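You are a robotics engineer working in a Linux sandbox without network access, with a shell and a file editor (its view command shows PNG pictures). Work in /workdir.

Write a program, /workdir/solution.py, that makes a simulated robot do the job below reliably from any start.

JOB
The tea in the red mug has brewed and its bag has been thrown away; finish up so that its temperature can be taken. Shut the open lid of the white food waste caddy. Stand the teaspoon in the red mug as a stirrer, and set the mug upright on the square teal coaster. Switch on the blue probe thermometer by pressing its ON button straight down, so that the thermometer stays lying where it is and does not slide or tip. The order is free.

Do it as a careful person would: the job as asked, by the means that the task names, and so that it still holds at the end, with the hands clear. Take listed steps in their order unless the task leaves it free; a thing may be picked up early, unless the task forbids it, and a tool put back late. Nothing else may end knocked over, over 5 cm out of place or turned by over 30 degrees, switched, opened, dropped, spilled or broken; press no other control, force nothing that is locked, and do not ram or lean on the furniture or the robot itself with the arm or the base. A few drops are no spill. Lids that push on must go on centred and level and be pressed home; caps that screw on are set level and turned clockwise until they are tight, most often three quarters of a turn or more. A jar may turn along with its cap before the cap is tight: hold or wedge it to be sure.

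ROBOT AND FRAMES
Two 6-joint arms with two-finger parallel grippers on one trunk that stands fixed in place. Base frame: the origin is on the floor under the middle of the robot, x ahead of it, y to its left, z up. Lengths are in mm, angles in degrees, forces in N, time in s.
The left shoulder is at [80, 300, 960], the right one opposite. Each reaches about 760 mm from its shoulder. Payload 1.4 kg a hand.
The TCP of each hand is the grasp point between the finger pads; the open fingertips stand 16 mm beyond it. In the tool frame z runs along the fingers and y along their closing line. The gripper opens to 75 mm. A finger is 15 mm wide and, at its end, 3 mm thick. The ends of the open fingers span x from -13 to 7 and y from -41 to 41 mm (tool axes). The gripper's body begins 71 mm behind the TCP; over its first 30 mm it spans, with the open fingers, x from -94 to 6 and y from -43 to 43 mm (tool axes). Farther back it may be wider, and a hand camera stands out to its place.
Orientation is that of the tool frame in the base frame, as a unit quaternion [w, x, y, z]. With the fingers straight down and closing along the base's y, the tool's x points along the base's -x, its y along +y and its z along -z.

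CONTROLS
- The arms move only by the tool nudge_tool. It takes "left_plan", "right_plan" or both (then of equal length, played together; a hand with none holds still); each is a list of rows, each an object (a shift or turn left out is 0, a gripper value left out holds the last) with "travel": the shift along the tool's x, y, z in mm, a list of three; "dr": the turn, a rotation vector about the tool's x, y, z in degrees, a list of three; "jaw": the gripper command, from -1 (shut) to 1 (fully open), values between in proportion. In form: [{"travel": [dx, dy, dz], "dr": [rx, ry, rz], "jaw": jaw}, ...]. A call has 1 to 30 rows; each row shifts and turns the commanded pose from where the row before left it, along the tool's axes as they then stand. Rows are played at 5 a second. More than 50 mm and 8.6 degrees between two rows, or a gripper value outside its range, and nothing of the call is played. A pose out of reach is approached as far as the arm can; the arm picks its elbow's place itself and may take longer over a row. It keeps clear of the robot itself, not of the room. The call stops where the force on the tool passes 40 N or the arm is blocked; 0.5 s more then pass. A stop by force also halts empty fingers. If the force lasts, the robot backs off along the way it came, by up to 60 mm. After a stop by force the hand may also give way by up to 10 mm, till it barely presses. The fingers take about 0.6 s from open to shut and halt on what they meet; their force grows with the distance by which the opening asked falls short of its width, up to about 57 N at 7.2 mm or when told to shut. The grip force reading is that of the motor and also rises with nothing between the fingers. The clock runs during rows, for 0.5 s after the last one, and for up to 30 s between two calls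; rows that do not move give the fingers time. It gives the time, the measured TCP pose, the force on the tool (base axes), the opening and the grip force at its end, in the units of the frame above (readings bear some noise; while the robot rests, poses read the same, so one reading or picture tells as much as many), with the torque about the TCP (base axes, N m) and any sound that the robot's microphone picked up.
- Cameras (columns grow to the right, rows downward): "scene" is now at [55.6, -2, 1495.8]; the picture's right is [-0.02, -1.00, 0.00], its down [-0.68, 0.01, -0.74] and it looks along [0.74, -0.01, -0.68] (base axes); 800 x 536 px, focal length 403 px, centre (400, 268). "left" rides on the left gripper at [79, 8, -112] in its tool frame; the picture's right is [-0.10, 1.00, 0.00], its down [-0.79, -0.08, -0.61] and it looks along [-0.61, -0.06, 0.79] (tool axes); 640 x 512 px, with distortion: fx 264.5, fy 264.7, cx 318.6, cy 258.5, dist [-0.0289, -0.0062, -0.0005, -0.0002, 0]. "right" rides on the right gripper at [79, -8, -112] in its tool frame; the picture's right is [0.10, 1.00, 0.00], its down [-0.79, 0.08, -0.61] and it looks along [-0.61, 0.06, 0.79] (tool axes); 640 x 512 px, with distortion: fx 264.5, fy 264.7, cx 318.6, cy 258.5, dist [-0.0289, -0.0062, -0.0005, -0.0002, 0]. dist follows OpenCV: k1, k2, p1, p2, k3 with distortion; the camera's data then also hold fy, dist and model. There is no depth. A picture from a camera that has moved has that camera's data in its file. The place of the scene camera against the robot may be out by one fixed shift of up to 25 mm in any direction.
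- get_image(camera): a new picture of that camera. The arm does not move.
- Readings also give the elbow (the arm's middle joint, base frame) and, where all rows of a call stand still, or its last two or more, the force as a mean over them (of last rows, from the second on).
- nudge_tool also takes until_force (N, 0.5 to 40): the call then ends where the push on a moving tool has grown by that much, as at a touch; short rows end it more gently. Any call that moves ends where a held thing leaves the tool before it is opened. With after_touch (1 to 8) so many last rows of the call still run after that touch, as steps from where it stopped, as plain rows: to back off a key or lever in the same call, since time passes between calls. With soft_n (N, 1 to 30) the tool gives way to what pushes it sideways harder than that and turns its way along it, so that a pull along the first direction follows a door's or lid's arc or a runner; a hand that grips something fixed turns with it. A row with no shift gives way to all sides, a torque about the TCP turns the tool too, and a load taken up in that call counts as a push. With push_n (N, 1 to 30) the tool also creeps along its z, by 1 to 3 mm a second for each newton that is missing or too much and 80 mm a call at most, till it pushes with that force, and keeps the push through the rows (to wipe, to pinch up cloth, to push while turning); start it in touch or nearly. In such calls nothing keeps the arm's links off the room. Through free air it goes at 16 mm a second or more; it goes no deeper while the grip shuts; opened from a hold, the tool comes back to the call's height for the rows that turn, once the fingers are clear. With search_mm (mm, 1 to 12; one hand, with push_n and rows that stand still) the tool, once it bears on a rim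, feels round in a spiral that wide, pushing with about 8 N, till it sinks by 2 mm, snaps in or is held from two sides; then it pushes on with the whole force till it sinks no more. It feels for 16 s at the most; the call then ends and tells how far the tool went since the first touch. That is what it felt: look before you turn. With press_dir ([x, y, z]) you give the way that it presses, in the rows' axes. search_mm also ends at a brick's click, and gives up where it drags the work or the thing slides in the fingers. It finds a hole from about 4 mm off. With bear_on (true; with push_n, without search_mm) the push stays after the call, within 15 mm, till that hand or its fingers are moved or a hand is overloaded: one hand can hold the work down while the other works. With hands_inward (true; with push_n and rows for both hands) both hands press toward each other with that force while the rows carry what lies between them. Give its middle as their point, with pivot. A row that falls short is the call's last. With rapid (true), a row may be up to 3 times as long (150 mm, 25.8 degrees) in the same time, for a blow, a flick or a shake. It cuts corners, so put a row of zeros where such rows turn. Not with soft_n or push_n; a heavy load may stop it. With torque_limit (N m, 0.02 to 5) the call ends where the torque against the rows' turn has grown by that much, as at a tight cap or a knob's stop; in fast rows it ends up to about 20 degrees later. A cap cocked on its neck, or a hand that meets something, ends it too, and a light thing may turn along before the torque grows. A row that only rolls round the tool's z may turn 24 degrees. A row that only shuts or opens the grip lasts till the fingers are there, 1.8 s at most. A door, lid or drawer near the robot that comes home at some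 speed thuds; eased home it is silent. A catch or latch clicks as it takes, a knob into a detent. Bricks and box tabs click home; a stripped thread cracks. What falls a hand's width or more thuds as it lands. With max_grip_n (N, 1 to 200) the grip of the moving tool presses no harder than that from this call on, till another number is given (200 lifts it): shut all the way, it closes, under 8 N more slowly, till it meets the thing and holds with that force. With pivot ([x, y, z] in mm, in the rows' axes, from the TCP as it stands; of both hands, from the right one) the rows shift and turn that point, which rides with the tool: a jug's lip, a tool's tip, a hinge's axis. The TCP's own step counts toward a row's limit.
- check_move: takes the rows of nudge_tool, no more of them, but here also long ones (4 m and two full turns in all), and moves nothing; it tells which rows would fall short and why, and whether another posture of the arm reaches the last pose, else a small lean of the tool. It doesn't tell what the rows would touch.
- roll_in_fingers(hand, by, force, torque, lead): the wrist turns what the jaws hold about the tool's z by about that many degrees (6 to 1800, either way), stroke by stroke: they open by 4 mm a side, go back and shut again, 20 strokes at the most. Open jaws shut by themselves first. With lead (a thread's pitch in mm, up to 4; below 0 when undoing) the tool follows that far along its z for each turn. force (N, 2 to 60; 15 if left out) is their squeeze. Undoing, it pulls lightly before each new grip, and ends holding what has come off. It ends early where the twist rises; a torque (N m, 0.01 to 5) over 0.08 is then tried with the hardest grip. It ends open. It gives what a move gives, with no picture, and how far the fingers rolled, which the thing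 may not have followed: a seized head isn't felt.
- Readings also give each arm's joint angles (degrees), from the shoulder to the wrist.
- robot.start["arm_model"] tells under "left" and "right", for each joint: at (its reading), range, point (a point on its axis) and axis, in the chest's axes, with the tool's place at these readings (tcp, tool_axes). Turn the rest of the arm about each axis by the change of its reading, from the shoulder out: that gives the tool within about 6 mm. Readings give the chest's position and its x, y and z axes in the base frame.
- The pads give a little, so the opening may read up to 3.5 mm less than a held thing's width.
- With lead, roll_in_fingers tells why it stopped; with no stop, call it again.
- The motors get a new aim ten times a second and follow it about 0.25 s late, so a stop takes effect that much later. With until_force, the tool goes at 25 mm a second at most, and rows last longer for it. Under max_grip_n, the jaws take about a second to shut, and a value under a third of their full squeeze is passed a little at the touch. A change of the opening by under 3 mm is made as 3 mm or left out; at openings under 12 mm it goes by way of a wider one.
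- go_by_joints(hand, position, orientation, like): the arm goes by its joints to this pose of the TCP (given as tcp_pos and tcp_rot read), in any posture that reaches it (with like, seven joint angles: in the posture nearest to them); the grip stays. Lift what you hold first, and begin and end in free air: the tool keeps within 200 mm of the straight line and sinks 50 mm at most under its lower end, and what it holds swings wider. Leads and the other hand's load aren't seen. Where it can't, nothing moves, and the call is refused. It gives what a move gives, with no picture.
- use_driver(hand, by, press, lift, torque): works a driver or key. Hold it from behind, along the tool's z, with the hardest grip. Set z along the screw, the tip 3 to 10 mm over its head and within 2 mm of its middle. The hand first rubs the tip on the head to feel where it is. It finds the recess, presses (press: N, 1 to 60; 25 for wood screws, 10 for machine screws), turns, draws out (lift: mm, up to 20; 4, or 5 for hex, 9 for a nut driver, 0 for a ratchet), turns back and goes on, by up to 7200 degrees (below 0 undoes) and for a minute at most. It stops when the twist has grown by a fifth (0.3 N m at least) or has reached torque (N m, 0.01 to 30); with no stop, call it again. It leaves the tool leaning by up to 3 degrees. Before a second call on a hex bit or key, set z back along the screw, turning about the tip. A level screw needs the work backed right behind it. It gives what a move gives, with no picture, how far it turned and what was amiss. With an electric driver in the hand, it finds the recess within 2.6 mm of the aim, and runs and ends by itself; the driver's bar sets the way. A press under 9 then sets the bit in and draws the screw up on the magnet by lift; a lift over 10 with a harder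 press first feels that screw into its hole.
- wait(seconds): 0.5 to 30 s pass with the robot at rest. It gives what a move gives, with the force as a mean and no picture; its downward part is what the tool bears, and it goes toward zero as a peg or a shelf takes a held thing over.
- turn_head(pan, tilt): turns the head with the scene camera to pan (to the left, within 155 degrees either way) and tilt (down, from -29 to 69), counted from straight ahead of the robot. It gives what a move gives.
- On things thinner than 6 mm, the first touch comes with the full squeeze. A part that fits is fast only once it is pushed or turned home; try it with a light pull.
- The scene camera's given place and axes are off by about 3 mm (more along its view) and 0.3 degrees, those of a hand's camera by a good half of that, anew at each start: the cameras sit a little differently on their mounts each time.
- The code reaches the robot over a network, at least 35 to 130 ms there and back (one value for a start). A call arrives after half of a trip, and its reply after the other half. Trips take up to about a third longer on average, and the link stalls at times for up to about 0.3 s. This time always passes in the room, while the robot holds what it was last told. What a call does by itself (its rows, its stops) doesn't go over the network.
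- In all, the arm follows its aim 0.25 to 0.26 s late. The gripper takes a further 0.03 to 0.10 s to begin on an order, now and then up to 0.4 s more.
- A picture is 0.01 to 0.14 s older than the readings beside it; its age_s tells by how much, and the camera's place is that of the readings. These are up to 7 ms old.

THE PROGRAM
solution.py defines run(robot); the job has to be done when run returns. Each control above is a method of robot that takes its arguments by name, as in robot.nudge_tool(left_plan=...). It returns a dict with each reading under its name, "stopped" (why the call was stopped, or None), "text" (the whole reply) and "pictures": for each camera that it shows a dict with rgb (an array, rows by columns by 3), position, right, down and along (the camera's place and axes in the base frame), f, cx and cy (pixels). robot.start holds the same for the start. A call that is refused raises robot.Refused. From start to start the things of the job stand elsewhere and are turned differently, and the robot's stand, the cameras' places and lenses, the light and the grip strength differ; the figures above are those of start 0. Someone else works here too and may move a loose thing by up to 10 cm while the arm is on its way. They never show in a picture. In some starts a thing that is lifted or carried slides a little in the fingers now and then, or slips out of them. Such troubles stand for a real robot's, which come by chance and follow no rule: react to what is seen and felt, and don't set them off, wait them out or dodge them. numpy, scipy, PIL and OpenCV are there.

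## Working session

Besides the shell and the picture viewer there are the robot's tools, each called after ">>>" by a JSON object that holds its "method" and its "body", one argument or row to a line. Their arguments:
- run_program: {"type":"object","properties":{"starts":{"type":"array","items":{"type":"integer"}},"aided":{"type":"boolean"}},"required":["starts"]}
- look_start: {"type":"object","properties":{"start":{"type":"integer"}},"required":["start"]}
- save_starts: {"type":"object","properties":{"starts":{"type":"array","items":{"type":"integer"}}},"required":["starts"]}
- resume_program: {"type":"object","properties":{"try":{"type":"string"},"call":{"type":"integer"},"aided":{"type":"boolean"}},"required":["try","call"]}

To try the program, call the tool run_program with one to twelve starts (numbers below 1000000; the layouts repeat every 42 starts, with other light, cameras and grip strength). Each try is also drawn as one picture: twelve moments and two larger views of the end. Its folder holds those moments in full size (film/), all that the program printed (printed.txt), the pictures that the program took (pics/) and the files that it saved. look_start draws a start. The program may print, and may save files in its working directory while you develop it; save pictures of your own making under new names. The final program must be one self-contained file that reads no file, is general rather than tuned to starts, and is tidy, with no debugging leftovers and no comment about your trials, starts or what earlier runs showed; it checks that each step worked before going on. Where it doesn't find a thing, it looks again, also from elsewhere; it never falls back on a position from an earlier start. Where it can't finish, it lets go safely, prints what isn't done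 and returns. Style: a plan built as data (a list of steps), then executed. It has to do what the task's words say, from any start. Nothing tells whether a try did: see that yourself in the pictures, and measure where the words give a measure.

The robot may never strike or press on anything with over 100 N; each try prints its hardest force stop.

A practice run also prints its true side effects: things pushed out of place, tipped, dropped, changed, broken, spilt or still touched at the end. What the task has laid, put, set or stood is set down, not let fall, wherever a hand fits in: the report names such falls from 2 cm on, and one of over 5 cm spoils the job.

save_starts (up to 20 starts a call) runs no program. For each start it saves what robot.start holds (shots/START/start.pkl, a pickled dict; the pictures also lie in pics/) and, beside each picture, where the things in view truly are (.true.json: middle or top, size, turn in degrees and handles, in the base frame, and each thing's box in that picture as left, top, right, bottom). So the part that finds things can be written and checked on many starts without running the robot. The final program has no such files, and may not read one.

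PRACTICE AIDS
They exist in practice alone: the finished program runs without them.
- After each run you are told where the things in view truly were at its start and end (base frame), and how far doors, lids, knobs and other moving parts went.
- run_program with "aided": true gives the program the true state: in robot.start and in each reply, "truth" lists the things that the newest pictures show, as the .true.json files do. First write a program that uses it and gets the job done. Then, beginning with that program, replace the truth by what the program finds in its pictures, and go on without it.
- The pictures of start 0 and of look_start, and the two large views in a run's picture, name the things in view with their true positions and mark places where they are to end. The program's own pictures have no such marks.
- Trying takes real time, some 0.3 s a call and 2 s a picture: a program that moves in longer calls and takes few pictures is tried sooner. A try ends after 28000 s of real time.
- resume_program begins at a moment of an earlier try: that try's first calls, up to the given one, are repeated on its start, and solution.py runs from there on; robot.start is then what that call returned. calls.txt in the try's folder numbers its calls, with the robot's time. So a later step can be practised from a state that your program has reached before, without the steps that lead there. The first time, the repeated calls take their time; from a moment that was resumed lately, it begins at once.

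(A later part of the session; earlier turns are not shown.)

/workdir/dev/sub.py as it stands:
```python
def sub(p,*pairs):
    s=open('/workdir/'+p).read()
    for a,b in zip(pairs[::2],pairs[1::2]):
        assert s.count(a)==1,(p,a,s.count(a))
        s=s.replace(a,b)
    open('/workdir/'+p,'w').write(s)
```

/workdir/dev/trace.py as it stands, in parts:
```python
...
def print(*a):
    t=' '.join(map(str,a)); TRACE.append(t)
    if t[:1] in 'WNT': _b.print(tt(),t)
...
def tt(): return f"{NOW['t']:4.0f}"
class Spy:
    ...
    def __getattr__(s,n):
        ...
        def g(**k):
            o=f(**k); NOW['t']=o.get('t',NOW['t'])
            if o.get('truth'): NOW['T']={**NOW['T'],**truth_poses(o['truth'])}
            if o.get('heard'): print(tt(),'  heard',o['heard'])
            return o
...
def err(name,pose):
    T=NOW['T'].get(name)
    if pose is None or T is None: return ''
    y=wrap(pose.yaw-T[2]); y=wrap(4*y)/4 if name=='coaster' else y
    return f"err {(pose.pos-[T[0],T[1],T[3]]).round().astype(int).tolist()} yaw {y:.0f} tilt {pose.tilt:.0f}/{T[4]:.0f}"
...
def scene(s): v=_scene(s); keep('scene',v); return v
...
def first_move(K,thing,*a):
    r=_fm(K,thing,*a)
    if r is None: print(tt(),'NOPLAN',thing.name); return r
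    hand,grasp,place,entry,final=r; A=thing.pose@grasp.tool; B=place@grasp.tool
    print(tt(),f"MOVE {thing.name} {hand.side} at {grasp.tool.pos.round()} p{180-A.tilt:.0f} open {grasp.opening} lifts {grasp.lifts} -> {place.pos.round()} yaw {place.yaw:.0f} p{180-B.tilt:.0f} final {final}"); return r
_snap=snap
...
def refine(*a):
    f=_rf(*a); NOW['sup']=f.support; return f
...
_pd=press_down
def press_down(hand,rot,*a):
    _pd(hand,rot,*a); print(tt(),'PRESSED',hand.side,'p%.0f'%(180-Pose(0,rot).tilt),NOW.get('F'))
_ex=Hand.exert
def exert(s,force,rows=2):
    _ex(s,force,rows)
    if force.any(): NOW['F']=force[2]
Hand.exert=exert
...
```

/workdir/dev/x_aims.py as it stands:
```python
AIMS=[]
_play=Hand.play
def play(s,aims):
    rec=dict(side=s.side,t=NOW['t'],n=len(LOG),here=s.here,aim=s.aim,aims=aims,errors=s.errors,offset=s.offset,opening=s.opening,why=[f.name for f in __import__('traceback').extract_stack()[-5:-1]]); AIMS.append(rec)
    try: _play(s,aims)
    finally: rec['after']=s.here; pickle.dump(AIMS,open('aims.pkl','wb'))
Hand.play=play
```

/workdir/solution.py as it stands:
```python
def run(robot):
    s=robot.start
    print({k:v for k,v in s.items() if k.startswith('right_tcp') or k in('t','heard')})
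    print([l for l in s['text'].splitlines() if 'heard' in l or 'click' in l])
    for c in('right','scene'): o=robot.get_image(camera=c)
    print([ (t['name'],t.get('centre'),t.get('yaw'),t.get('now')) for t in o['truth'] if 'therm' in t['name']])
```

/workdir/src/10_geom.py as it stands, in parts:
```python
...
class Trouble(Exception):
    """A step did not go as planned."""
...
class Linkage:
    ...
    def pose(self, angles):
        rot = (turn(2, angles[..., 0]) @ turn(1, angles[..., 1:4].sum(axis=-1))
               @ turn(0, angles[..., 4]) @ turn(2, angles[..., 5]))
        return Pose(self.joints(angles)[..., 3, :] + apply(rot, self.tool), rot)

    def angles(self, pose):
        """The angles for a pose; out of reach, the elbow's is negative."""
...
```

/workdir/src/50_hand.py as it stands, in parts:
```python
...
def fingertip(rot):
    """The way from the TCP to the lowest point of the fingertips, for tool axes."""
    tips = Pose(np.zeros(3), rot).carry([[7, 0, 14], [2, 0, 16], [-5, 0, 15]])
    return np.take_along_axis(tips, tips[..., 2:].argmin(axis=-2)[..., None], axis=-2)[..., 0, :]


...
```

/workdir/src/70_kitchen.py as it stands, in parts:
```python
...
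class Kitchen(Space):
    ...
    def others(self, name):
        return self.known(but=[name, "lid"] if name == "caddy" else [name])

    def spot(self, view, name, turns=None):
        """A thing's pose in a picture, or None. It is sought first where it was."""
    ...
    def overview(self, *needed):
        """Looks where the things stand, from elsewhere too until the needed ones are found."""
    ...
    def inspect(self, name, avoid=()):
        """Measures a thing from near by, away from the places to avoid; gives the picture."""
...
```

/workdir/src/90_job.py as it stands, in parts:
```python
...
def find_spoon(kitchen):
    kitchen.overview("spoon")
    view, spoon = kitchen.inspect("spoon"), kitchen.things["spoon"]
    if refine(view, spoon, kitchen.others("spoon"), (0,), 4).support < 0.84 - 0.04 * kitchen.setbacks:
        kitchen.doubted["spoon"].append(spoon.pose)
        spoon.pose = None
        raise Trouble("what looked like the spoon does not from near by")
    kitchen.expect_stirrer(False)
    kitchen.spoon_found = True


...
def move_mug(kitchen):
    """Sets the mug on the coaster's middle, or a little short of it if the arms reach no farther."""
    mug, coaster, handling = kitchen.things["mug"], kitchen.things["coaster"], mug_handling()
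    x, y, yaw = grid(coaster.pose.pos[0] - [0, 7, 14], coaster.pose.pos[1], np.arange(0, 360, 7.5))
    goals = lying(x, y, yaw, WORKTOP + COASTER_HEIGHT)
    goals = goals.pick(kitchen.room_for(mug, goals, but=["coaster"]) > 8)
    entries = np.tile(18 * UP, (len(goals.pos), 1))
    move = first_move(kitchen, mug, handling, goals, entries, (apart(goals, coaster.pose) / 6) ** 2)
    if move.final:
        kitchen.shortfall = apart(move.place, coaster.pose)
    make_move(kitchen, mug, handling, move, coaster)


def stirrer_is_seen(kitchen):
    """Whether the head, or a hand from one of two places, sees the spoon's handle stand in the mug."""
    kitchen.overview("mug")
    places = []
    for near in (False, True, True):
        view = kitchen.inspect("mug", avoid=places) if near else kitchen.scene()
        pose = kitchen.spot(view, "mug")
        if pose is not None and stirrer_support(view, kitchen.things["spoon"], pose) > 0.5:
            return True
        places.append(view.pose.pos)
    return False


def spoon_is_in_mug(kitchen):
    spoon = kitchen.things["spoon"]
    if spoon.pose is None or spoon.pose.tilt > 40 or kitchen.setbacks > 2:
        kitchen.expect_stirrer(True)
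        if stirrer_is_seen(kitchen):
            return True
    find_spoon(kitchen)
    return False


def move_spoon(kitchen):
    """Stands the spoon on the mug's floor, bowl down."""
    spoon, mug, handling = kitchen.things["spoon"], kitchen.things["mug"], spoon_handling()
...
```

```bash
cd /workdir && cat > /tmp/p.py <<'E'
exec(open('/workdir/dev/sub.py').read())
sub('src/90_job.py','''    kitchen.overview("spoon")
    view, spoon = kitchen.inspect("spoon"), kitchen.things["spoon"]
    if refine(view, spoon, kitchen.others("spoon"), (0,), 4).support < 0.84 - 0.04 * kitchen.setbacks:
        kitchen.doubted["spoon"].append(spoon.pose)
        spoon.pose = None
        raise Trouble("what looked like the spoon does not from near by")
''','''    spoon = kitchen.things["spoon"]
    try:
        kitchen.overview("spoon")
        view = kitchen.inspect("spoon")
        if refine(view, spoon, kitchen.others("spoon"), (0,), 4).support < 0.84 - 0.04 * kitchen.setbacks:
            kitchen.doubted["spoon"].append(spoon.pose)
            raise Trouble("what looked like the spoon does not from near by")
    except Trouble:
        spoon.pose = None
        raise
''','''    """Whether the head, or a hand from one of two places, sees the spoon's handle stand in the mug."""
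    kitchen.overview("mug")
    places = []
''','''    """Whether the spoon is gone from the worktop, and the head or a hand sees its handle stand in the mug."""
    kitchen.overview("mug")
    if kitchen.spot(kitchen.scene(), "spoon") is not None:
        return False
    places = []
''','''spoon.pose.tilt > 40 or kitchen.setbacks > 2:''','''spoon.pose.tilt > 40:''','np.tile(18 * UP, (len(goals.pos), 1))','np.tile(20 * UP, (len(goals.pos), 1))')
sub('dev/trace.py','''    if r is None: print(tt(),'NOPLAN',thing.name); return r
''','',
'''open {grasp.opening} lifts''','''open {grasp.opening:.0f} lifts''',
'''final {final}"); return r''','''final {final} e{hand.angles(A)[2]:.0f}/{hand.angles(B)[2]:.0f}"); return r''',
'''    _pd(hand,rot,*a); print(''','''    NOW['spot']=a[0]-fingertip(rot); _pd(hand,rot,*a); NOW['spot']=None; print(''',
'''    _ex(s,force,rows)
''','''    if NOW.get('spot') is not None: print(tt(),'   at',s.force[2],s.pose().pos-NOW['spot'],NOW.get('B',{}).get('now'),err('thermometer',NOW['K'].things['thermometer'].pose))
    _ex(s,force,rows)
''','''            if o.get('heard')''','''            for x in o.get('truth') or []:
                if 'button' in x['name']: NOW['B']=x
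            if o.get('heard')''','''    finally: print(tt(),'END\'''','''    finally: print(NOW.get('B')); print(tt(),'END\'''')
E
python3 /tmp/p.py; ./build.sh src/*.py dev/common.py dev/trace.py dev/x_aims.py; python3 -c "import solution"
```

```text
(no output)
```

>>> {"method": "run_program", "body": {
  "starts": [64,61,47,44,29],
  "aided": true
}}

```text
start 64: the program ran to its end; ended at 592 s after 278 calls; force stops 0; side effects: none; picture: runs/029_start64/film.png
truly, at the start (base frame, mm): caddy lid middle [758.0, 350.0, 1155.0], turned to 75.0 degrees (shut 0.0, open 75.0); probe thermometer button middle [430.0, -108.0, 918.0], slid to -0.0 (shut 0.0, open 3.0); teaspoon middle [600.0, 119.0, 905.0], turned -168.0 degrees; mug middle [728.0, 167.0, 946.0], turned 93.0 degrees; coaster middle [743.0, -64.0, 903.0], turned -55.0 degrees; probe thermometer middle [491.0, -40.0, 908.0], turned 48.0 degrees; food waste caddy middle [710.0, 350.0, 1008.0], turned -90.0 degrees
truly, at the end (base frame, mm): caddy lid middle [709.0, 350.0, 1145.0], turned to -0.0 degrees (shut 0.0, open 75.0); probe thermometer button middle [430.0, -108.0, 918.0], slid to -0.0 (shut 0.0, open 3.0); teaspoon middle [731.0, -63.0, 967.0], turned 22.0 degrees; mug middle [727.0, -48.0, 952.0], turned 141.0 degrees; coaster middle [745.0, -65.0, 903.0], turned -55.0 degrees; probe thermometer middle [491.0, -40.0, 908.0], turned 48.0 degrees; cleaning cloth middle [571.0, 665.0, 906.0], its own corners [[543.0, 792.0, 904.0], [508.0, 556.0, 904.0], [511.0, 555.0, 906.0], [545.0, 789.0, 906.0]], 56% lying open
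truly, parts that move: caddy lid turns from 0 (shut) to 75 (open) degrees: 75 at the start, -0 to 75 on the way, -0 at the end; probe thermometer button slides from 0 (shut) to 3 (open) mm: -0 at the start, -0 to 3 on the way, -0 at the end; end cupboard door turns from 0 (shut) to 105 (open) degrees: 0 at the start, 0 to 0 on the way, 0 at the end
 184 While trying to set the mug on the coaster: no free way to carry the mug
 236 While trying to set the mug on the coaster: no free way to carry the mug
 367 While trying to set the mug on the coaster: the left arm was stopped (stopped in row 5 (left hand): the arm was blocked; the commanded pose is now the measured one)
 592 The job is done.

start 61: the program ran to its end; ended at 1194 s after 469 calls; force stops 0; side effects: none; picture: runs/029_start61/film.png
truly, at the start (base frame, mm): caddy lid middle [758.0, 250.0, 1155.0], turned to 75.0 degrees (shut 0.0, open 75.0); probe thermometer button middle [508.0, -132.0, 918.0], slid to -0.0 (shut 0.0, open 3.0); teaspoon middle [605.0, 71.0, 905.0], turned 160.0 degrees; mug middle [758.0, 44.0, 946.0], turned -58.0 degrees; coaster middle [701.0, -297.0, 903.0], turned 96.0 degrees; probe thermometer middle [507.0, -223.0, 908.0], turned -90.0 degrees; cleaning cloth middle [571.0, 565.0, 906.0], its own corners [[543.0, 692.0, 904.0], [508.0, 456.0, 904.0], [511.0, 455.0, 906.0], [545.0, 689.0, 906.0]], 56% lying open; food waste caddy middle [710.0, 250.0, 1008.0], turned -90.0 degrees
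truly, at the end (base frame, mm): caddy lid middle [710.0, 250.0, 1145.0], turned to -0.0 degrees (shut 0.0, open 75.0); probe thermometer button middle [508.0, -132.0, 918.0], slid to -0.0 (shut 0.0, open 3.0); teaspoon middle [693.0, -292.0, 966.0], turned 1.0 degrees; mug middle [701.0, -310.0, 952.0], turned -95.0 degrees; coaster middle [701.0, -297.0, 903.0], turned 96.0 degrees; probe thermometer middle [507.0, -224.0, 908.0], turned -90.0 degrees; cleaning cloth middle [571.0, 565.0, 906.0], its own corners [[543.0, 692.0, 904.0], [508.0, 456.0, 904.0], [511.0, 455.0, 906.0], [545.0, 689.0, 906.0]], 56% lying open
truly, parts that move: caddy lid turns from 0 (shut) to 75 (open) degrees: 75 at the start, -0 to 75 on the way, -0 at the end; probe thermometer button slides from 0 (shut) to 3 (open) mm: -0 at the start, -0 to 3 on the way, -0 at the end; end cupboard door turns from 0 (shut) to 105 (open) degrees: 0 at the start, 0 to 0 on the way, 0 at the end; pedal bin lid turns from 0 (shut) to 80 (open) degrees: -0 at the start, -0 to -0 on the way, -0 at the end
 193 While trying to set the mug on the coaster: no free way to carry the mug
 250 While trying to set the mug on the coaster: the mug is not where it was
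 498 While trying to stand the teaspoon in the mug: the right arm was stopped (stopped in row 8 (right hand): the held thing left the tool; the commanded pose is now the measured one)
 726 While trying to stand the teaspoon in the mug: what looked like the spoon does not from near by
 822 While trying to stand the teaspoon in the mug: cannot find the spoon
 920 While trying to stand the teaspoon in the mug: cannot find the spoon
1014 While trying to stand the teaspoon in the mug: cannot find the spoon
1108 While trying to stand the teaspoon in the mug: cannot find the spoon
1193 The job is done.

start 47: the program ran to its end; ended at 358 s after 163 calls; force stops 0; side effects: none; picture: runs/029_start47/film.png
truly, at the start (base frame, mm): caddy lid middle [708.0, 200.0, 1155.0], turned to 75.0 degrees (shut 0.0, open 75.0); probe thermometer button middle [445.0, -316.0, 918.0], slid to -0.0 (shut 0.0, open 3.0); teaspoon middle [432.0, 138.0, 905.0], turned -22.0 degrees; mug middle [634.0, -41.0, 946.0], turned -167.0 degrees; coaster middle [605.0, -207.0, 903.0], turned -110.0 degrees; probe thermometer middle [451.0, -225.0, 908.0], turned 86.0 degrees; cleaning cloth middle [521.0, 515.0, 906.0], its own corners [[493.0, 642.0, 904.0], [458.0, 406.0, 904.0], [461.0, 405.0, 906.0], [495.0, 639.0, 906.0]], 56% lying open; food waste caddy middle [660.0, 200.0, 1008.0], turned -90.0 degrees; dishwasher door middle [430.0, 450.0, 520.0], turned to -0.0 degrees (shut 0.0, open 88.0); end cupboard door middle [409.0, -137.0, 511.0], turned to 0.0 degrees (shut 0.0, open 105.0)
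truly, at the end (base frame, mm): caddy lid middle [659.0, 200.0, 1145.0], turned to -0.0 degrees (shut 0.0, open 75.0); probe thermometer button middle [445.0, -316.0, 918.0], slid to -0.0 (shut 0.0, open 3.0); teaspoon middle [601.0, -198.0, 966.0], turned -62.0 degrees; mug middle [591.0, -215.0, 952.0], turned -150.0 degrees; coaster middle [606.0, -206.0, 903.0], turned -109.0 degrees; probe thermometer middle [451.0, -225.0, 908.0], turned 86.0 degrees; cleaning cloth middle [521.0, 515.0, 906.0], its own corners [[493.0, 642.0, 904.0], [458.0, 406.0, 904.0], [461.0, 405.0, 906.0], [495.0, 639.0, 906.0]], 56% lying open
truly, parts that move: caddy lid turns from 0 (shut) to 75 (open) degrees: 75 at the start, -0 to 75 on the way, -0 at the end; probe thermometer button slides from 0 (shut) to 3 (open) mm: -0 at the start, -0 to 3 on the way, -0 at the end; dishwasher door turns from 0 (shut) to 88 (open) degrees: -0 at the start, -0 to -0 on the way, -0 at the end; end cupboard door turns from 0 (shut) to 105 (open) degrees: 0 at the start, 0 to 0 on the way, 0 at the end
 196 While trying to stand the teaspoon in the mug: the spoon is not where it was
 358 The job is done.

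start 44: the program ran to its end; ended at 308 s after 150 calls; force stops 0; side effects: none; picture: runs/029_start44/film.png
truly, at the start (base frame, mm): caddy lid middle [758.0, 150.0, 1155.0], turned to 75.0 degrees (shut 0.0, open 75.0); probe thermometer button middle [505.0, -184.0, 918.0], slid to -0.0 (shut 0.0, open 3.0); teaspoon middle [526.0, 79.0, 905.0], turned 162.0 degrees; mug middle [534.0, -42.0, 946.0], turned 46.0 degrees; coaster middle [723.0, -271.0, 903.0], turned -129.0 degrees; probe thermometer middle [483.0, -273.0, 908.0], turned -104.0 degrees; cleaning cloth middle [571.0, 465.0, 906.0], its own corners [[543.0, 592.0, 904.0], [508.0, 356.0, 904.0], [511.0, 355.0, 906.0], [545.0, 589.0, 906.0]], 56% lying open; dishwasher door middle [480.0, 400.0, 520.0], turned to -0.0 degrees (shut 0.0, open 88.0); end cupboard door middle [459.0, -187.0, 511.0], turned to 0.0 degrees (shut 0.0, open 105.0); food waste caddy middle [710.0, 150.0, 1008.0], turned -90.0 degrees
truly, at the end (base frame, mm): caddy lid middle [709.0, 151.0, 1145.0], turned to -0.0 degrees (shut 0.0, open 75.0); probe thermometer button middle [505.0, -184.0, 918.0], slid to -0.0 (shut 0.0, open 3.0); teaspoon middle [754.0, -268.0, 977.0], turned 179.0 degrees; mug middle [744.0, -275.0, 952.0], turned -16.0 degrees; coaster middle [723.0, -271.0, 903.0], turned -129.0 degrees; probe thermometer middle [483.0, -273.0, 908.0], turned -104.0 degrees; cleaning cloth middle [571.0, 465.0, 906.0], its own corners [[543.0, 592.0, 904.0], [508.0, 356.0, 904.0], [511.0, 355.0, 906.0], [545.0, 589.0, 906.0]], 56% lying open
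truly, parts that move: caddy lid turns from 0 (shut) to 75 (open) degrees: 75 at the start, -0 to 75 on the way, -0 at the end; probe thermometer button slides from 0 (shut) to 3 (open) mm: -0 at the start, -0 to 3 on the way, -0 at the end; dishwasher door turns from 0 (shut) to 88 (open) degrees: -0 at the start, -0 to -0 on the way, -0 at the end; end cupboard door turns from 0 (shut) to 105 (open) degrees: 0 at the start, 0 to 0 on the way, 0 at the end
 308 The job is done.

start 29: the program ran to its end; ended at 415 s after 220 calls; force stops 0; side effects: none; picture: runs/029_start29/film.png
truly, at the start (base frame, mm): caddy lid middle [758.0, 200.0, 1155.0], turned to 75.0 degrees (shut 0.0, open 75.0); probe thermometer button middle [475.0, -94.0, 918.0], slid to -0.0 (shut 0.0, open 3.0); teaspoon middle [549.0, 175.0, 905.0], turned 29.0 degrees; mug middle [724.0, -114.0, 946.0], turned -46.0 degrees; coaster middle [695.0, -267.0, 903.0], turned -124.0 degrees; probe thermometer middle [472.0, -185.0, 908.0], turned -92.0 degrees; cleaning cloth middle [571.0, 515.0, 906.0], its own corners [[543.0, 642.0, 904.0], [508.0, 406.0, 904.0], [511.0, 405.0, 906.0], [545.0, 639.0, 906.0]], 56% lying open; food waste caddy middle [710.0, 200.0, 1008.0], turned -90.0 degrees; dishwasher door middle [480.0, 450.0, 520.0], turned to -0.0 degrees (shut 0.0, open 88.0); end cupboard door middle [459.0, -137.0, 511.0], turned to 0.0 degrees (shut 0.0, open 105.0)
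truly, at the end (base frame, mm): caddy lid middle [709.0, 200.0, 1145.0], turned to -0.0 degrees (shut 0.0, open 75.0); probe thermometer button middle [475.0, -94.0, 918.0], slid to -0.0 (shut 0.0, open 3.0); teaspoon middle [690.0, -269.0, 967.0], turned 15.0 degrees; mug middle [715.0, -278.0, 952.0], turned -43.0 degrees; coaster middle [695.0, -267.0, 903.0], turned -124.0 degrees; probe thermometer middle [472.0, -185.0, 908.0], turned -92.0 degrees; cleaning cloth middle [571.0, 515.0, 906.0], its own corners [[543.0, 642.0, 904.0], [508.0, 406.0, 904.0], [511.0, 405.0, 906.0], [545.0, 639.0, 906.0]], 56% lying open
truly, parts that move: caddy lid turns from 0 (shut) to 75 (open) degrees: 75 at the start, -0 to 75 on the way, -0 at the end; probe thermometer button slides from 0 (shut) to 3 (open) mm: -0 at the start, -0 to 3 on the way, -0 at the end; dishwasher door turns from 0 (shut) to 88 (open) degrees: -0 at the start, -0 to -0 on the way, -0 at the end; end cupboard door turns from 0 (shut) to 105 (open) degrees: 0 at the start, 0 to 0 on the way, 0 at the end
 415 The job is done.
```

```bash
cd /workdir && sed -n '12,200p' runs/029_start61/trace.txt | cut -c1-175 | grep -v "inspect coaster\|  handle"; for s in 64 47 44 29; do grep "   at \|click\|PRESSED" runs/029_start$s/trace.txt; done
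```

```text
 141   #22 inspect mug r sup 0.87 dz 3 moved 6 err [9, -3, 0] yaw 3 tilt 0/0
 141 MOVE mug left at [  1. -33.  94.] p73 open 36 lifts False -> [613. -57. 900.] yaw -90 p73 final False e36/68
 162   #23 track mug l sup 0.65 dz -6 moved 3 err [7, -5, 0] yaw 2 tilt 0/0
 178   #24 hold w 7.0 sup 0.69 shift [-13.   2.   4.] turn [-1.  4.  5.] z 912 err [8, -7, 12] yaw -7 tilt 3/1
While trying to set the mug on the coaster: no free way to carry the mug
 216   #27 inspect mug l sup 0.90 dz 7 moved 7 err [10, -9, 0] yaw -159 tilt 0/0
 229   #28 inspect mug r sup 0.81 dz 3 moved 5 err [9, -4, 0] yaw 3 tilt 0/0
 229 MOVE mug left at [  1. -33.  94.] p73 open 36 lifts False -> [625. -50. 900.] yaw -88 p73 final False e26/66
While trying to set the mug on the coaster: the mug is not where it was
 274   #32 inspect mug l sup 0.80 dz -2 moved 3 err [9, -7, 0] yaw 0 tilt 0/0
 287   #33 inspect mug r sup 0.83 dz 3 moved 6 err [10, 0, 0] yaw 4 tilt 0/0
 287 MOVE mug left at [  1. -33.  94.] p73 open 36 lifts False -> [635. -27. 900.] yaw -72 p73 final False e29/71
 304   #34 track mug l sup 0.74 dz 5 moved 6 err [9, -6, 0] yaw 1 tilt 0/0
 318   #35 hold w 5.9 sup 0.69 shift [-5.  8.  3.] turn [ 1. -2.  1.] z 904 err [14, -5, 5] yaw -10 tilt 1/3
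 324   #36 hold w 5.8 sup 0.75 shift [1. 0. 0.] turn [ 1. -1. -0.] z 902 err [6, -11, 3] yaw -11 tilt 2/3
 349   #40 inspect mug r sup 0.78 dz 1 moved 4 err [3, -6, 0] yaw 1 tilt 0/0
 349 MOVE mug right at [-30. -15.  83.] p58 open 32 lifts True -> [ 705. -305.  906.] yaw -105 p58 final True e39/42
 358   #41 track mug r sup 0.84 dz 0 moved 4 err [7, -5, 0] yaw 2 tilt 0/0
 373   #42 hold w 7.2 sup 0.84 shift [-7. 20.  3.] turn [11.  5. 15.] z 924 err [11, 0, 16] yaw 3 tilt 13/12
 382   #43 hold w 7.0 sup 0.73 shift [ 0.  1. -1.] turn [6. 1. 6.] z 929 err [11, -13, 7] yaw 1 tilt 6/6
 402   #46 inspect mug r sup 0.76 dz -1 moved 3 err [5, -9, 0] yaw 2 tilt 0/0
 402   #46 mug_is_on_coaster coaster S sup 0.97 dz -2 moved 0 err [2, -8, 0] yaw -0 tilt 0/0
 415   #48 inspect spoon l sup 0.98 dz -7 moved 0 err [4, 1, 0] yaw 1 tilt 0/0
 415 MOVE spoon left at [-4. -0. 15.] p40 open 30 lifts True -> [493.  17. 900.] yaw 95 p40 final False e46/58
 425   #49 track spoon l sup 0.95 dz 2 moved 6 err [4, -6, 0] yaw -1 tilt 0/0
 438   #50 hold w 8.6 sup 0.72 shift [-1. -0. -3.] turn [ 0. -2. -1.] z 923 err [5, -4, -1] yaw -0 tilt 2/2
 444   #51 hold w 8.6 sup 0.67 shift [ 2. -0. -0.] turn [-1. -0.  0.] z 926 err [-2, -6, -1] yaw -0 tilt 1/3
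 466   #54 inspect spoon l sup 0.97 dz -2 moved 6 err [4, -5, 0] yaw 1 tilt 0/0
 466 MOVE spoon right at [-46.   0.  16.] p20 open 30 lifts True -> [ 711. -300.  979.] yaw -0 p78 final True e39/74
 479   #55 track spoon r sup 0.85 dz 3 moved 4 err [0, -5, 0] yaw 1 tilt 0/0
 495   #56 hold w 11.4 sup 0.98 shift [ 1.  1. -1.] turn [ 1. -2. -1.] z 925 err [0, -5, 1] yaw -0 tilt 2/0
While trying to stand the teaspoon in the mug: the right arm was stopped (stopped in row 8 (right hand): the held thing left the tool; the commanded pose is now the measured o
 513   #58 inspect spoon r sup 1.00 dz -0 moved 12 err [0, -6, 0] yaw 1 tilt 0/0
 513 MOVE spoon left at [-4. -0. 15.] p40 open 30 lifts True -> [482.   6. 900.] yaw 95 p40 final False e47/61
 527   #59 track spoon l sup 0.92 dz 1 moved 2 err [-1, -8, 0] yaw -0 tilt 0/0
 539   #60 hold w 8.6 sup 0.84 shift [-3.  0. -1.] turn [ 1.  0. -1.] z 926 err [-2, -9, -1] yaw -1 tilt 1/0
 541   #61 hold w 8.6 sup 0.75 shift [ 0.  0. -0.] turn [-0. -0. -0.] z 922 err [-3, -8, 1] yaw -1 tilt 1/1
 564   #64 inspect spoon l sup 0.98 dz -1 moved 5 err [3, -6, 0] yaw 1 tilt 0/0
 564 MOVE spoon right at [-46.   0.  16.] p20 open 30 lifts True -> [ 711. -300.  979.] yaw -0 p78 final True e45/74
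 579   #65 track spoon r sup 0.86 dz 1 moved 2 err [2, -7, 0] yaw 0 tilt 0/0
 590   #66 hold w 11.4 sup 0.94 shift [-0.  1. -1.] turn [ 1. -1. -0.] z 927 err [1, -7, 0] yaw 0 tilt 1/1
 598   #67 hold w 11.4 sup 0.85 shift [-0.  0.  1.] turn [-0. -1. -0.] z 1075 err [6, -11, 66] yaw -2 tilt 96/97
 618   #71 stirrer 0.21
 626   #72 inspect mug r sup 0.77 dz -3 moved 5 err [8, -5, 0] yaw 0 tilt 0/0
 626   #72 stirrer 0.40
 641   #73 inspect mug l sup 0.78 dz 4 moved 19 err [-7, -17, 0] yaw 180 tilt 0/0
 641   #73 stirrer 0.47
 686   #78 glance spoon S sup 0.63 dz 0 moved 0 err [103, -111, -10] yaw 146 tilt 0/128
 722   #83 inspect spoon r sup 0.66 dz -5 moved 49 err [104, -160, -10] yaw -7 tilt 0/128
 726   #84 inspect spoon r sup 0.76 dz -1 moved 12 err [115, -154, -10] yaw -2 tilt 0/128
While trying to stand the teaspoon in the mug: what looked like the spoon does not from near by
 733   #87 stirrer 0.34
 742   #88 inspect mug r sup 0.76 dz 5 moved 20 err [9, -5, 0] yaw 0 tilt 0/0
 742   #88 stirrer 0.42
 756   #89 inspect mug l sup 0.80 dz -0 moved 19 err [-6, -17, 0] yaw -13 tilt 0/0
 756   #89 stirrer 0.47
While trying to stand the teaspoon in the mug: cannot find the spoon
 829   #99 stirrer 0.33
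 838   #100 inspect mug r sup 0.79 dz 1 moved 18 err [8, -5, 0] yaw -0 tilt 0/0
 838   #100 stirrer 0.43
 853   #101 inspect mug l sup 0.79 dz 0 moved 14 err [-3, -14, 0] yaw 24 tilt 0/0
 853   #101 stirrer 0.48
While trying to stand the teaspoon in the mug: cannot find the spoon
 927   #111 stirrer 0.34
 935   #112 inspect mug r sup 0.77 dz -2 moved 15 err [9, -4, 0] yaw 1 tilt 0/0
 935   #112 stirrer 0.36
 949   #113 inspect mug l sup 0.80 dz -1 moved 19 err [-6, -16, 0] yaw 2 tilt 0/0
 949   #113 stirrer 0.44
While trying to stand the teaspoon in the mug: cannot find the spoon
1020   #123 stirrer 0.23
1029   #124 inspect mug r sup 0.78 dz -0 moved 20 err [9, -5, 0] yaw 1 tilt 0/0
1029   #124 stirrer 0.44
1043   #125 inspect mug l sup 0.71 dz -1 moved 22 err [-7, -20, 0] yaw -149 tilt 0/0
1043   #125 stirrer 0.41
While trying to stand the teaspoon in the mug: cannot find the spoon
1120   #134 inspect thermometer r sup 0.96 dz 0 moved 0 err [3, -8, 0] yaw -0 tilt 0/0
1120 EASIEST ['thermometer', 'worktop'] right p14
1124   #135 track thermometer r sup 0.98 dz 1 moved 1 err [3, -8, 0] yaw -0 tilt 0/0
1134   heard click
1134    at -3.0 [-0.4  0.6 -1.4] 3.0 err [3, -7, 0] yaw -0 tilt 0/0
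1135    at -6.0 [-0.7  0.8 -2. ] 3.0 err [3, -7, 0] yaw -0 tilt 0/0
1138 PRESSED right p14 -6.0
1147   #137 inspect caddy l sup 0.87 dz -0 moved 7 err [10, -7, 0] yaw -1 tilt 0/0
1147   lid -0.1 sup 0.78 true -0.0
1156   #139 inspect mug r sup 0.79 dz -2 moved 21 err [10, -8, 0] yaw 2 tilt 0/0
1156   #139 mug_is_on_coaster coaster S sup 0.99 dz 3 moved 5 err [9, -8, 0] yaw -0 tilt 0/0
1161   #142 stirrer 0.21
1170   #143 inspect mug r sup 0.77 dz 3 moved 3 err [8, -5, 0] yaw 0 tilt 0/0
1170   #143 stirrer 0.36
1183   #144 inspect mug l sup 0.75 dz 1 moved 19 err [-7, -16, 0] yaw -148 tilt 0/0
1183   #144 stirrer 0.51
The job is done.
{'name': 'probe thermometer button', 'centre': [508.0, -132.0, 918.0], 'handles': [[508.0, -132.0, 921.0]], 'moves': 'slides', 'axis': [0.0, 0.0, -1.0], 'now': -0.0, 'shut_ope
1193 END 146 cpu 228 real 2836
 583   heard click
 583    at -3.0 [-0.  -0.9 -0.4] 2.3 err [4, 0, 0] yaw -0 tilt 0/0
 584    at -6.0 [-0.3 -1.2 -1.5] 3.0 err [4, 0, 0] yaw -0 tilt 0/0
 587 PRESSED right p8 -6.0
 350   heard click
 350    at -3.0 [-0.2 -0.3 -2.5] 3.0 err [0, -1, 0] yaw 0 tilt 0/0
 352    at -6.0 [-0.3 -0.4 -2.9] 3.0 err [0, -1, 0] yaw 0 tilt 0/0
 355 PRESSED right p8 -6.0
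 298    at -3.0 [-0.3  0.5  1.3] 0.8 err [2, -1, 0] yaw -0 tilt 0/0
 300   heard click
 300    at -6.0 [-0.  -0.1 -1.2] 2.4 err [2, -1, 0] yaw -0 tilt 0/0
 301    at -9.0 [-0.1  0.2 -2.3] 3.0 err [2, -1, 0] yaw -0 tilt 0/0
 304 PRESSED right p11 -9.0
 406   heard click
 406    at -3.0 [ 0.3 -1.4 -0.9] 3.0 err [4, -3, 0] yaw 0 tilt 0/0
 407    at -6.0 [-0.2 -1.5 -1.4] 3.0 err [4, -3, 0] yaw 0 tilt 0/0
 410 PRESSED right p14 -6.0
```

```bash
cd /workdir && ls && wc -l src/*.py dev/*.py && ls runs | tail -20 && cat build.sh
```

```text
build.sh
dev
old
pics
runs
shots
solution.py
src
start0
tabl.py
   203 src/10_geom.py
   151 src/20_things.py
   107 src/30_view.py
   223 src/40_see.py
   186 src/50_hand.py
   135 src/60_plan.py
   217 src/70_kitchen.py
   220 src/80_handling.py
   288 src/90_job.py
    60 dev/base0.py
    20 dev/c1.py
    31 dev/cal0.py
    22 dev/common.py
    26 dev/e1.py
    19 dev/e2.py
    23 dev/e3.py
    25 dev/e4.py
    28 dev/e5.py
    23 dev/e6.py
    43 dev/err1.py
    11 dev/err2.py
    18 dev/exp_common.py
    25 dev/kin0.py
    27 dev/lib.py
    35 dev/lib0.py
    11 dev/mont.py
    18 dev/odd.py
    23 dev/show.py
     6 dev/sub.py
    25 dev/t_arm.py
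    25 dev/t_bias.py
    25 dev/t_fing.py
    10 dev/t_fit.py
    22 dev/t_fr.py
    13 dev/t_hold.py
    11 dev/t_hold2.py
    14 dev/t_hold3.py
     9 dev/t_lid.py
     8 dev/t_lies.py
    19 dev/t_man.py
    33 dev/t_plan.py
    16 dev/t_pos.py
    20 dev/t_scene.py
    12 dev/t_shape.py
    55 dev/t_shape2.py
    21 dev/t_stir.py
    94 dev/trace.py
     7 dev/x_aims.py
    22 dev/x_handle.py
    12 dev/x_path.py
  2697 total
019_start44
019_start47
019_start50
019_start52
019_start61
019_start64
020_start47
021_start47
022_start64
023_start64
024_start64
025_start64
026_start64
027_start64
028_start64
029_start29
029_start44
029_start47
029_start61
029_start64
#!/bin/bash
# build.sh files... -> solution.py
cat "$@" > /workdir/solution.py
```

```bash
cd /workdir && cat src/90_job.py
```

```text
# ---------------------------------------------------------------- the steps

def arms_are_calibrated(kitchen):
    return len(kitchen.lookouts) == len(kitchen.hands)


def calibrate_arms(kitchen):
    for hand in kitchen.hands:
        if hand not in kitchen.lookouts:
            kitchen.calibrate(hand)


def worktop_is_surveyed(kitchen):
    return bool(kitchen.room)


def survey_worktop(kitchen):
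    """Finds the larger things and the worktop's edge, and makes the cameras agree on them."""
    kitchen.robot.turn_head(pan=0, tilt=45)
    kitchen.front = front_edge(kitchen.scene())
    kitchen.glance(kitchen.scene(), ["mug", "caddy", "coaster", "thermometer"])
    kitchen.overview("mug", "caddy")
    kitchen.align(kitchen.scene())
    for thing in kitchen.things.values():
        thing.pose = None
    view = kitchen.scene()
    kitchen.front = front_edge(view) + 7
    kitchen.glance(view, VANTAGES)
    kitchen.overview("mug", "caddy")
    kitchen.room = make_room(kitchen.front, kitchen.things["caddy"])


def spoon_is_found(kitchen):
    return kitchen.spoon_found


def find_spoon(kitchen):
    spoon = kitchen.things["spoon"]
    try:
        kitchen.overview("spoon")
        view = kitchen.inspect("spoon")
        if refine(view, spoon, kitchen.others("spoon"), (0,), 4).support < 0.84 - 0.04 * kitchen.setbacks:
            kitchen.doubted["spoon"].append(spoon.pose)
            raise Trouble("what looked like the spoon does not from near by")
    except Trouble:
        spoon.pose = None
        raise
    kitchen.expect_stirrer(False)
    kitchen.spoon_found = True


def easiest(kitchen, tools, costs, touching):
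    """The hand and the index of the cheapest among rows of tool poses, all of which it has to take."""
    totals = np.array([kitchen.strain(hand, tools, opening=0, touching=touching).max(axis=1) + costs
                       for hand in kitchen.hands])
    if not np.isfinite(totals).any():
        raise Trouble(f"cannot reach the {touching[0]}")
    side, index = np.unravel_index(totals.argmin(), totals.shape)
    return kitchen.hands[side], index


def hover_over(kitchen, spot, touching):
    """Brings shut fingertips, as upright as they can be, over a spot; gives the hand and its axes."""
    heading, pitch, roll = grid(range(-90, 91, 6), range(8, 100, 3), (-60, -30, 0, 30, 60))
    rot = aimed(heading, pitch, roll)[:, None]
    tools = Pose(spot - fingertip(rot) + np.outer([0, 26], UP), np.repeat(rot, 2, axis=1))
    hand, index = easiest(kitchen, tools, pitch / 8 + np.abs(roll) / 60, touching)
    hand.set_jaws(0)
    kitchen.reach(hand, tools.pick((index, 1)))
    hand.way_out = 30 * UP
    return hand, rot[index, 0]


def press_down(hand, rot, spot, forces):
    """Presses once, straight down on a spot, harder and harder until just past a click."""
    tool = Pose(spot - fingertip(rot), rot)
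    hand.heard = ""
    for height in (14, 7):
        hand.go(tool + height * UP, step=4)
        if hand.settle(tool + height * UP) > 4:
            raise Trouble("the fingertips do not come to rest over their spot")
    hand.go(tool, step=1.5, force=-forces[0] * UP)
    for force in forces[1:]:
        clicked, miss = "click" in hand.heard, hand.pose().pos - tool.pos
        if norm(miss[:2]) > 7 or miss[2] < -12:
            raise Trouble("the fingertips have come off their spot")
        hand.exert(-force * UP)
        if clicked:
            break
    hand.leave()


def lid_is_shut(kitchen):
    kitchen.overview("caddy")
    view, caddy, lid = kitchen.inspect("caddy"), kitchen.things["caddy"], kitchen.things["lid"]
    angle, support = lid_opening(view, lid, caddy)
    if support < 0.4:
        raise Trouble("cannot make out the lid")
    kitchen.lid_angle, lid.pose = angle, caddy.pose @ lid_pose(angle)
    return angle < 1.5


def pull_lid(kitchen):
    """Lays the shut fingers over the lid's tab and draws it down along its arc."""
    caddy, lid = kitchen.things["caddy"], kitchen.things["lid"]
    angles = np.linspace(kitchen.lid_angle, 0, int(kitchen.lid_angle / 8) + 2)
    heading, pitch = grid(range(-40, 41, 4), range(70, 120, 2))
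    rot = aimed(heading[:, None], pitch[:, None] - 0.3 * (LID_OPEN - angles))
    arcs = Pose((caddy.pose @ lid_pose(angles)).carry([LID_TAB])[:, 0] - apply(rot, [9, 0, 4]), rot)
    above = np.outer(angles == angles[0], 14 * UP)
    hand, index = easiest(kitchen, arcs + above, pitch / 5 + np.abs(heading) / 40, ["lid", "caddy"])
    arc, back = arcs.pick(index), -along(heading[index])
    hand.set_jaws(0)
    kitchen.reach(hand, arc.pick(0) + (60 * back + 14 * UP))
    hand.settle(arc.pick(0) + (60 * back + 14 * UP), within=3)
    view = hand.look()
    fix = snap(view, search(view, lid, [caddy], (0,), 18, 3, range(-12, 13, 3)), [caddy], [4, 4, 4, 0.3, 0.3, 0.3])
    if fix.support < 0.45:
        raise Trouble("the lid is not where it was")
    arc, hand.way_out = arc + (fix.pose.pos - lid.pose.pos), 45 * back + 20 * UP
    hand.go(arc.pick(0) + 14 * UP, step=10)
    hand.settle(arc.pick(0) + 14 * UP, within=2.5, tries=3)
    hand.go(arc.pick(0), step=4)
    hand.exert(-3 * UP)
    legs = [straight(arc.pick(i - 1), arc.pick(i), 6 if angles[i] > 12 else 2) for i in range(1, len(angles))]
    hand.follow(hand.angles(joined(legs)))
    hand.leave()


def shut_lid(kitchen):
    if kitchen.lid_angle > 12:
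        pull_lid(kitchen)
    else:
        top = kitchen.things["lid"].pose.carry([LID_TOP])[0]
        press_down(*hover_over(kitchen, top, ["lid"]), top, [2, 4, 6])


def mug_is_on_coaster(kitchen):
    kitchen.overview("mug", "coaster")
    mug, coaster = kitchen.things["mug"], kitchen.things["coaster"]
    if apart(mug.pose, coaster.pose) > 60:
        kitchen.inspect("coaster")
    view = kitchen.inspect("mug")
    if apart(mug.pose, coaster.pose) < 60:
        pose = kitchen.spot(view, "coaster")
        if pose is not None:
            kitchen.note("coaster", pose, view)
    if apart(mug.pose, coaster.pose) < min(10 + kitchen.shortfall + 3 * kitchen.setbacks + 10 * kitchen.stirred, 24):
        return True
    kitchen.find_handle(view)
    return False


def move_mug(kitchen):
    """Sets the mug on the coaster's middle, or a little short of it if the arms reach no farther."""
    mug, coaster, handling = kitchen.things["mug"], kitchen.things["coaster"], mug_handling()
    x, y, yaw = grid(coaster.pose.pos[0] - [0, 7, 14], coaster.pose.pos[1], np.arange(0, 360, 7.5))
    goals = lying(x, y, yaw, WORKTOP + COASTER_HEIGHT)
    goals = goals.pick(kitchen.room_for(mug, goals, but=["coaster"]) > 8)
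    entries = np.tile(20 * UP, (len(goals.pos), 1))
    move = first_move(kitchen, mug, handling, goals, entries, (apart(goals, coaster.pose) / 6) ** 2)
    if move.final:
        kitchen.shortfall = apart(move.place, coaster.pose)
    make_move(kitchen, mug, handling, move, coaster)


def stirrer_is_seen(kitchen):
    """Whether the spoon is gone from the worktop, and the head or a hand sees its handle stand in the mug."""
    kitchen.overview("mug")
    if kitchen.spot(kitchen.scene(), "spoon") is not None:
        return False
    places = []
    for near in (False, True, True):
        view = kitchen.inspect("mug", avoid=places) if near else kitchen.scene()
        pose = kitchen.spot(view, "mug")
        if pose is not None and stirrer_support(view, kitchen.things["spoon"], pose) > 0.5:
            return True
        places.append(view.pose.pos)
    return False


def spoon_is_in_mug(kitchen):
    spoon = kitchen.things["spoon"]
    if spoon.pose is None or spoon.pose.tilt > 40:
        kitchen.expect_stirrer(True)
        if stirrer_is_seen(kitchen):
            return True
    find_spoon(kitchen)
    return False


def move_spoon(kitchen):
    """Stands the spoon on the mug's floor, bowl down."""
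    spoon, mug, handling = kitchen.things["spoon"], kitchen.things["mug"], spoon_handling()
    heading, lean = grid(range(-90, 91, 10), (-24, -16, -8, 0, 8, 16, 24))
    rot = aimed(heading, 90 - lean) @ aimed(180, 0).T
    aside = 43 * np.tan(np.radians(lean))[:, None] * along(heading)
    goals = Pose(mug.pose.pos + MUG_FLOOR * UP - aside - apply(rot, SPOON_TIP), rot)
    make_move(kitchen, spoon, handling, first_move(kitchen, spoon, handling, goals, aside + 104 * UP), mug)


def thermometer_is_on(kitchen):
    return kitchen.switched_on


def press_button(kitchen):
    kitchen.overview("thermometer")
    kitchen.inspect("thermometer")
    thermometer = kitchen.things["thermometer"]
    hand, rot = hover_over(kitchen, thermometer.pose.carry([BUTTON])[0], ["thermometer", "worktop"])
    kitchen.track(hand, "thermometer")
    try:
        press_down(hand, rot, thermometer.pose.carry([BUTTON + [1, 0, 0]])[0], [3, 6, 9, 12, 16, 20, 25])
    finally:
        kitchen.switched_on = "click" in hand.heard


# ---------------------------------------------------------------- the plan

# A step's check looks whether its goal holds; until it does, the action is taken, so many times at the most.
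Step = namedtuple("Step", "goal check action tries")

PREPARATION = [
    Step("calibrate the arms", arms_are_calibrated, calibrate_arms, 3),
    Step("survey the worktop", worktop_is_surveyed, survey_worktop, 3),
]
JOB = [
    Step("shut the caddy's lid", lid_is_shut, shut_lid, 5),
    Step("find the teaspoon", spoon_is_found, find_spoon, 4),
    Step("set the mug on the coaster", mug_is_on_coaster, move_mug, 7),
    Step("stand the teaspoon in the mug", spoon_is_in_mug, move_spoon, 8),
    Step("switch on the thermometer", thermometer_is_on, press_button, 4),
]


def withdraw(kitchen):
    """Sets down whatever is still held, and takes both arms out of the way."""
    for _ in range(3):
        try:
            for hand in kitchen.hands:
                if hand.load and not hand.slipped:
                    lowest = hand.load[0].at(hand.pose() @ hand.load[1]).corners()[:, 2].min()
                    hand.go(hand.pose() + (WORKTOP - lowest) * UP, step=5, force=np.zeros(3))
                if hand.load:
                    let_go(hand, 32, 55 * UP)
                hand.leave()
            return kitchen.park()
        except Trouble as trouble:
            print(f"While withdrawing: {trouble}")


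def carry_out(kitchen, step):
    """Takes a step until its check holds. It gives up early on a trouble that keeps coming back."""
    kitchen.setbacks, troubles = 0, []
    for remaining in range(step.tries, -1, -1):
        try:
            if step.check(kitchen):
                return True
            if remaining:
                step.action(kitchen)
        except Trouble as trouble:
            print(f"While trying to {step.goal}: {trouble}")
            kitchen.setbacks += 1
            troubles.append(str(trouble))
            withdraw(kitchen)
            if troubles.count(troubles[-1]) == 4:
                break
    return False


def work_is_undisturbed(kitchen):
    """Whether a last look from the head finds the things where they were left."""
    before = {name: kitchen.things[name].pose for name in ("mug", "coaster", "caddy")}
    missing = kitchen.glance(kitchen.scene(), before)
    return not {"mug", "caddy"} & set(missing) and all(kitchen.things[name].pose is pose for name, pose in before.items())


def run(robot):
    kitchen, undone = Kitchen(robot), JOB
    if all(carry_out(kitchen, step) for step in PREPARATION):
        for _ in range(2):
            undone = [step for step in JOB if not carry_out(kitchen, step)]
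            withdraw(kitchen)
            if not undone and work_is_undisturbed(kitchen):
                break
    print("Not done: " + "; ".join(step.goal for step in undone) if undone else "The job is done.")
```

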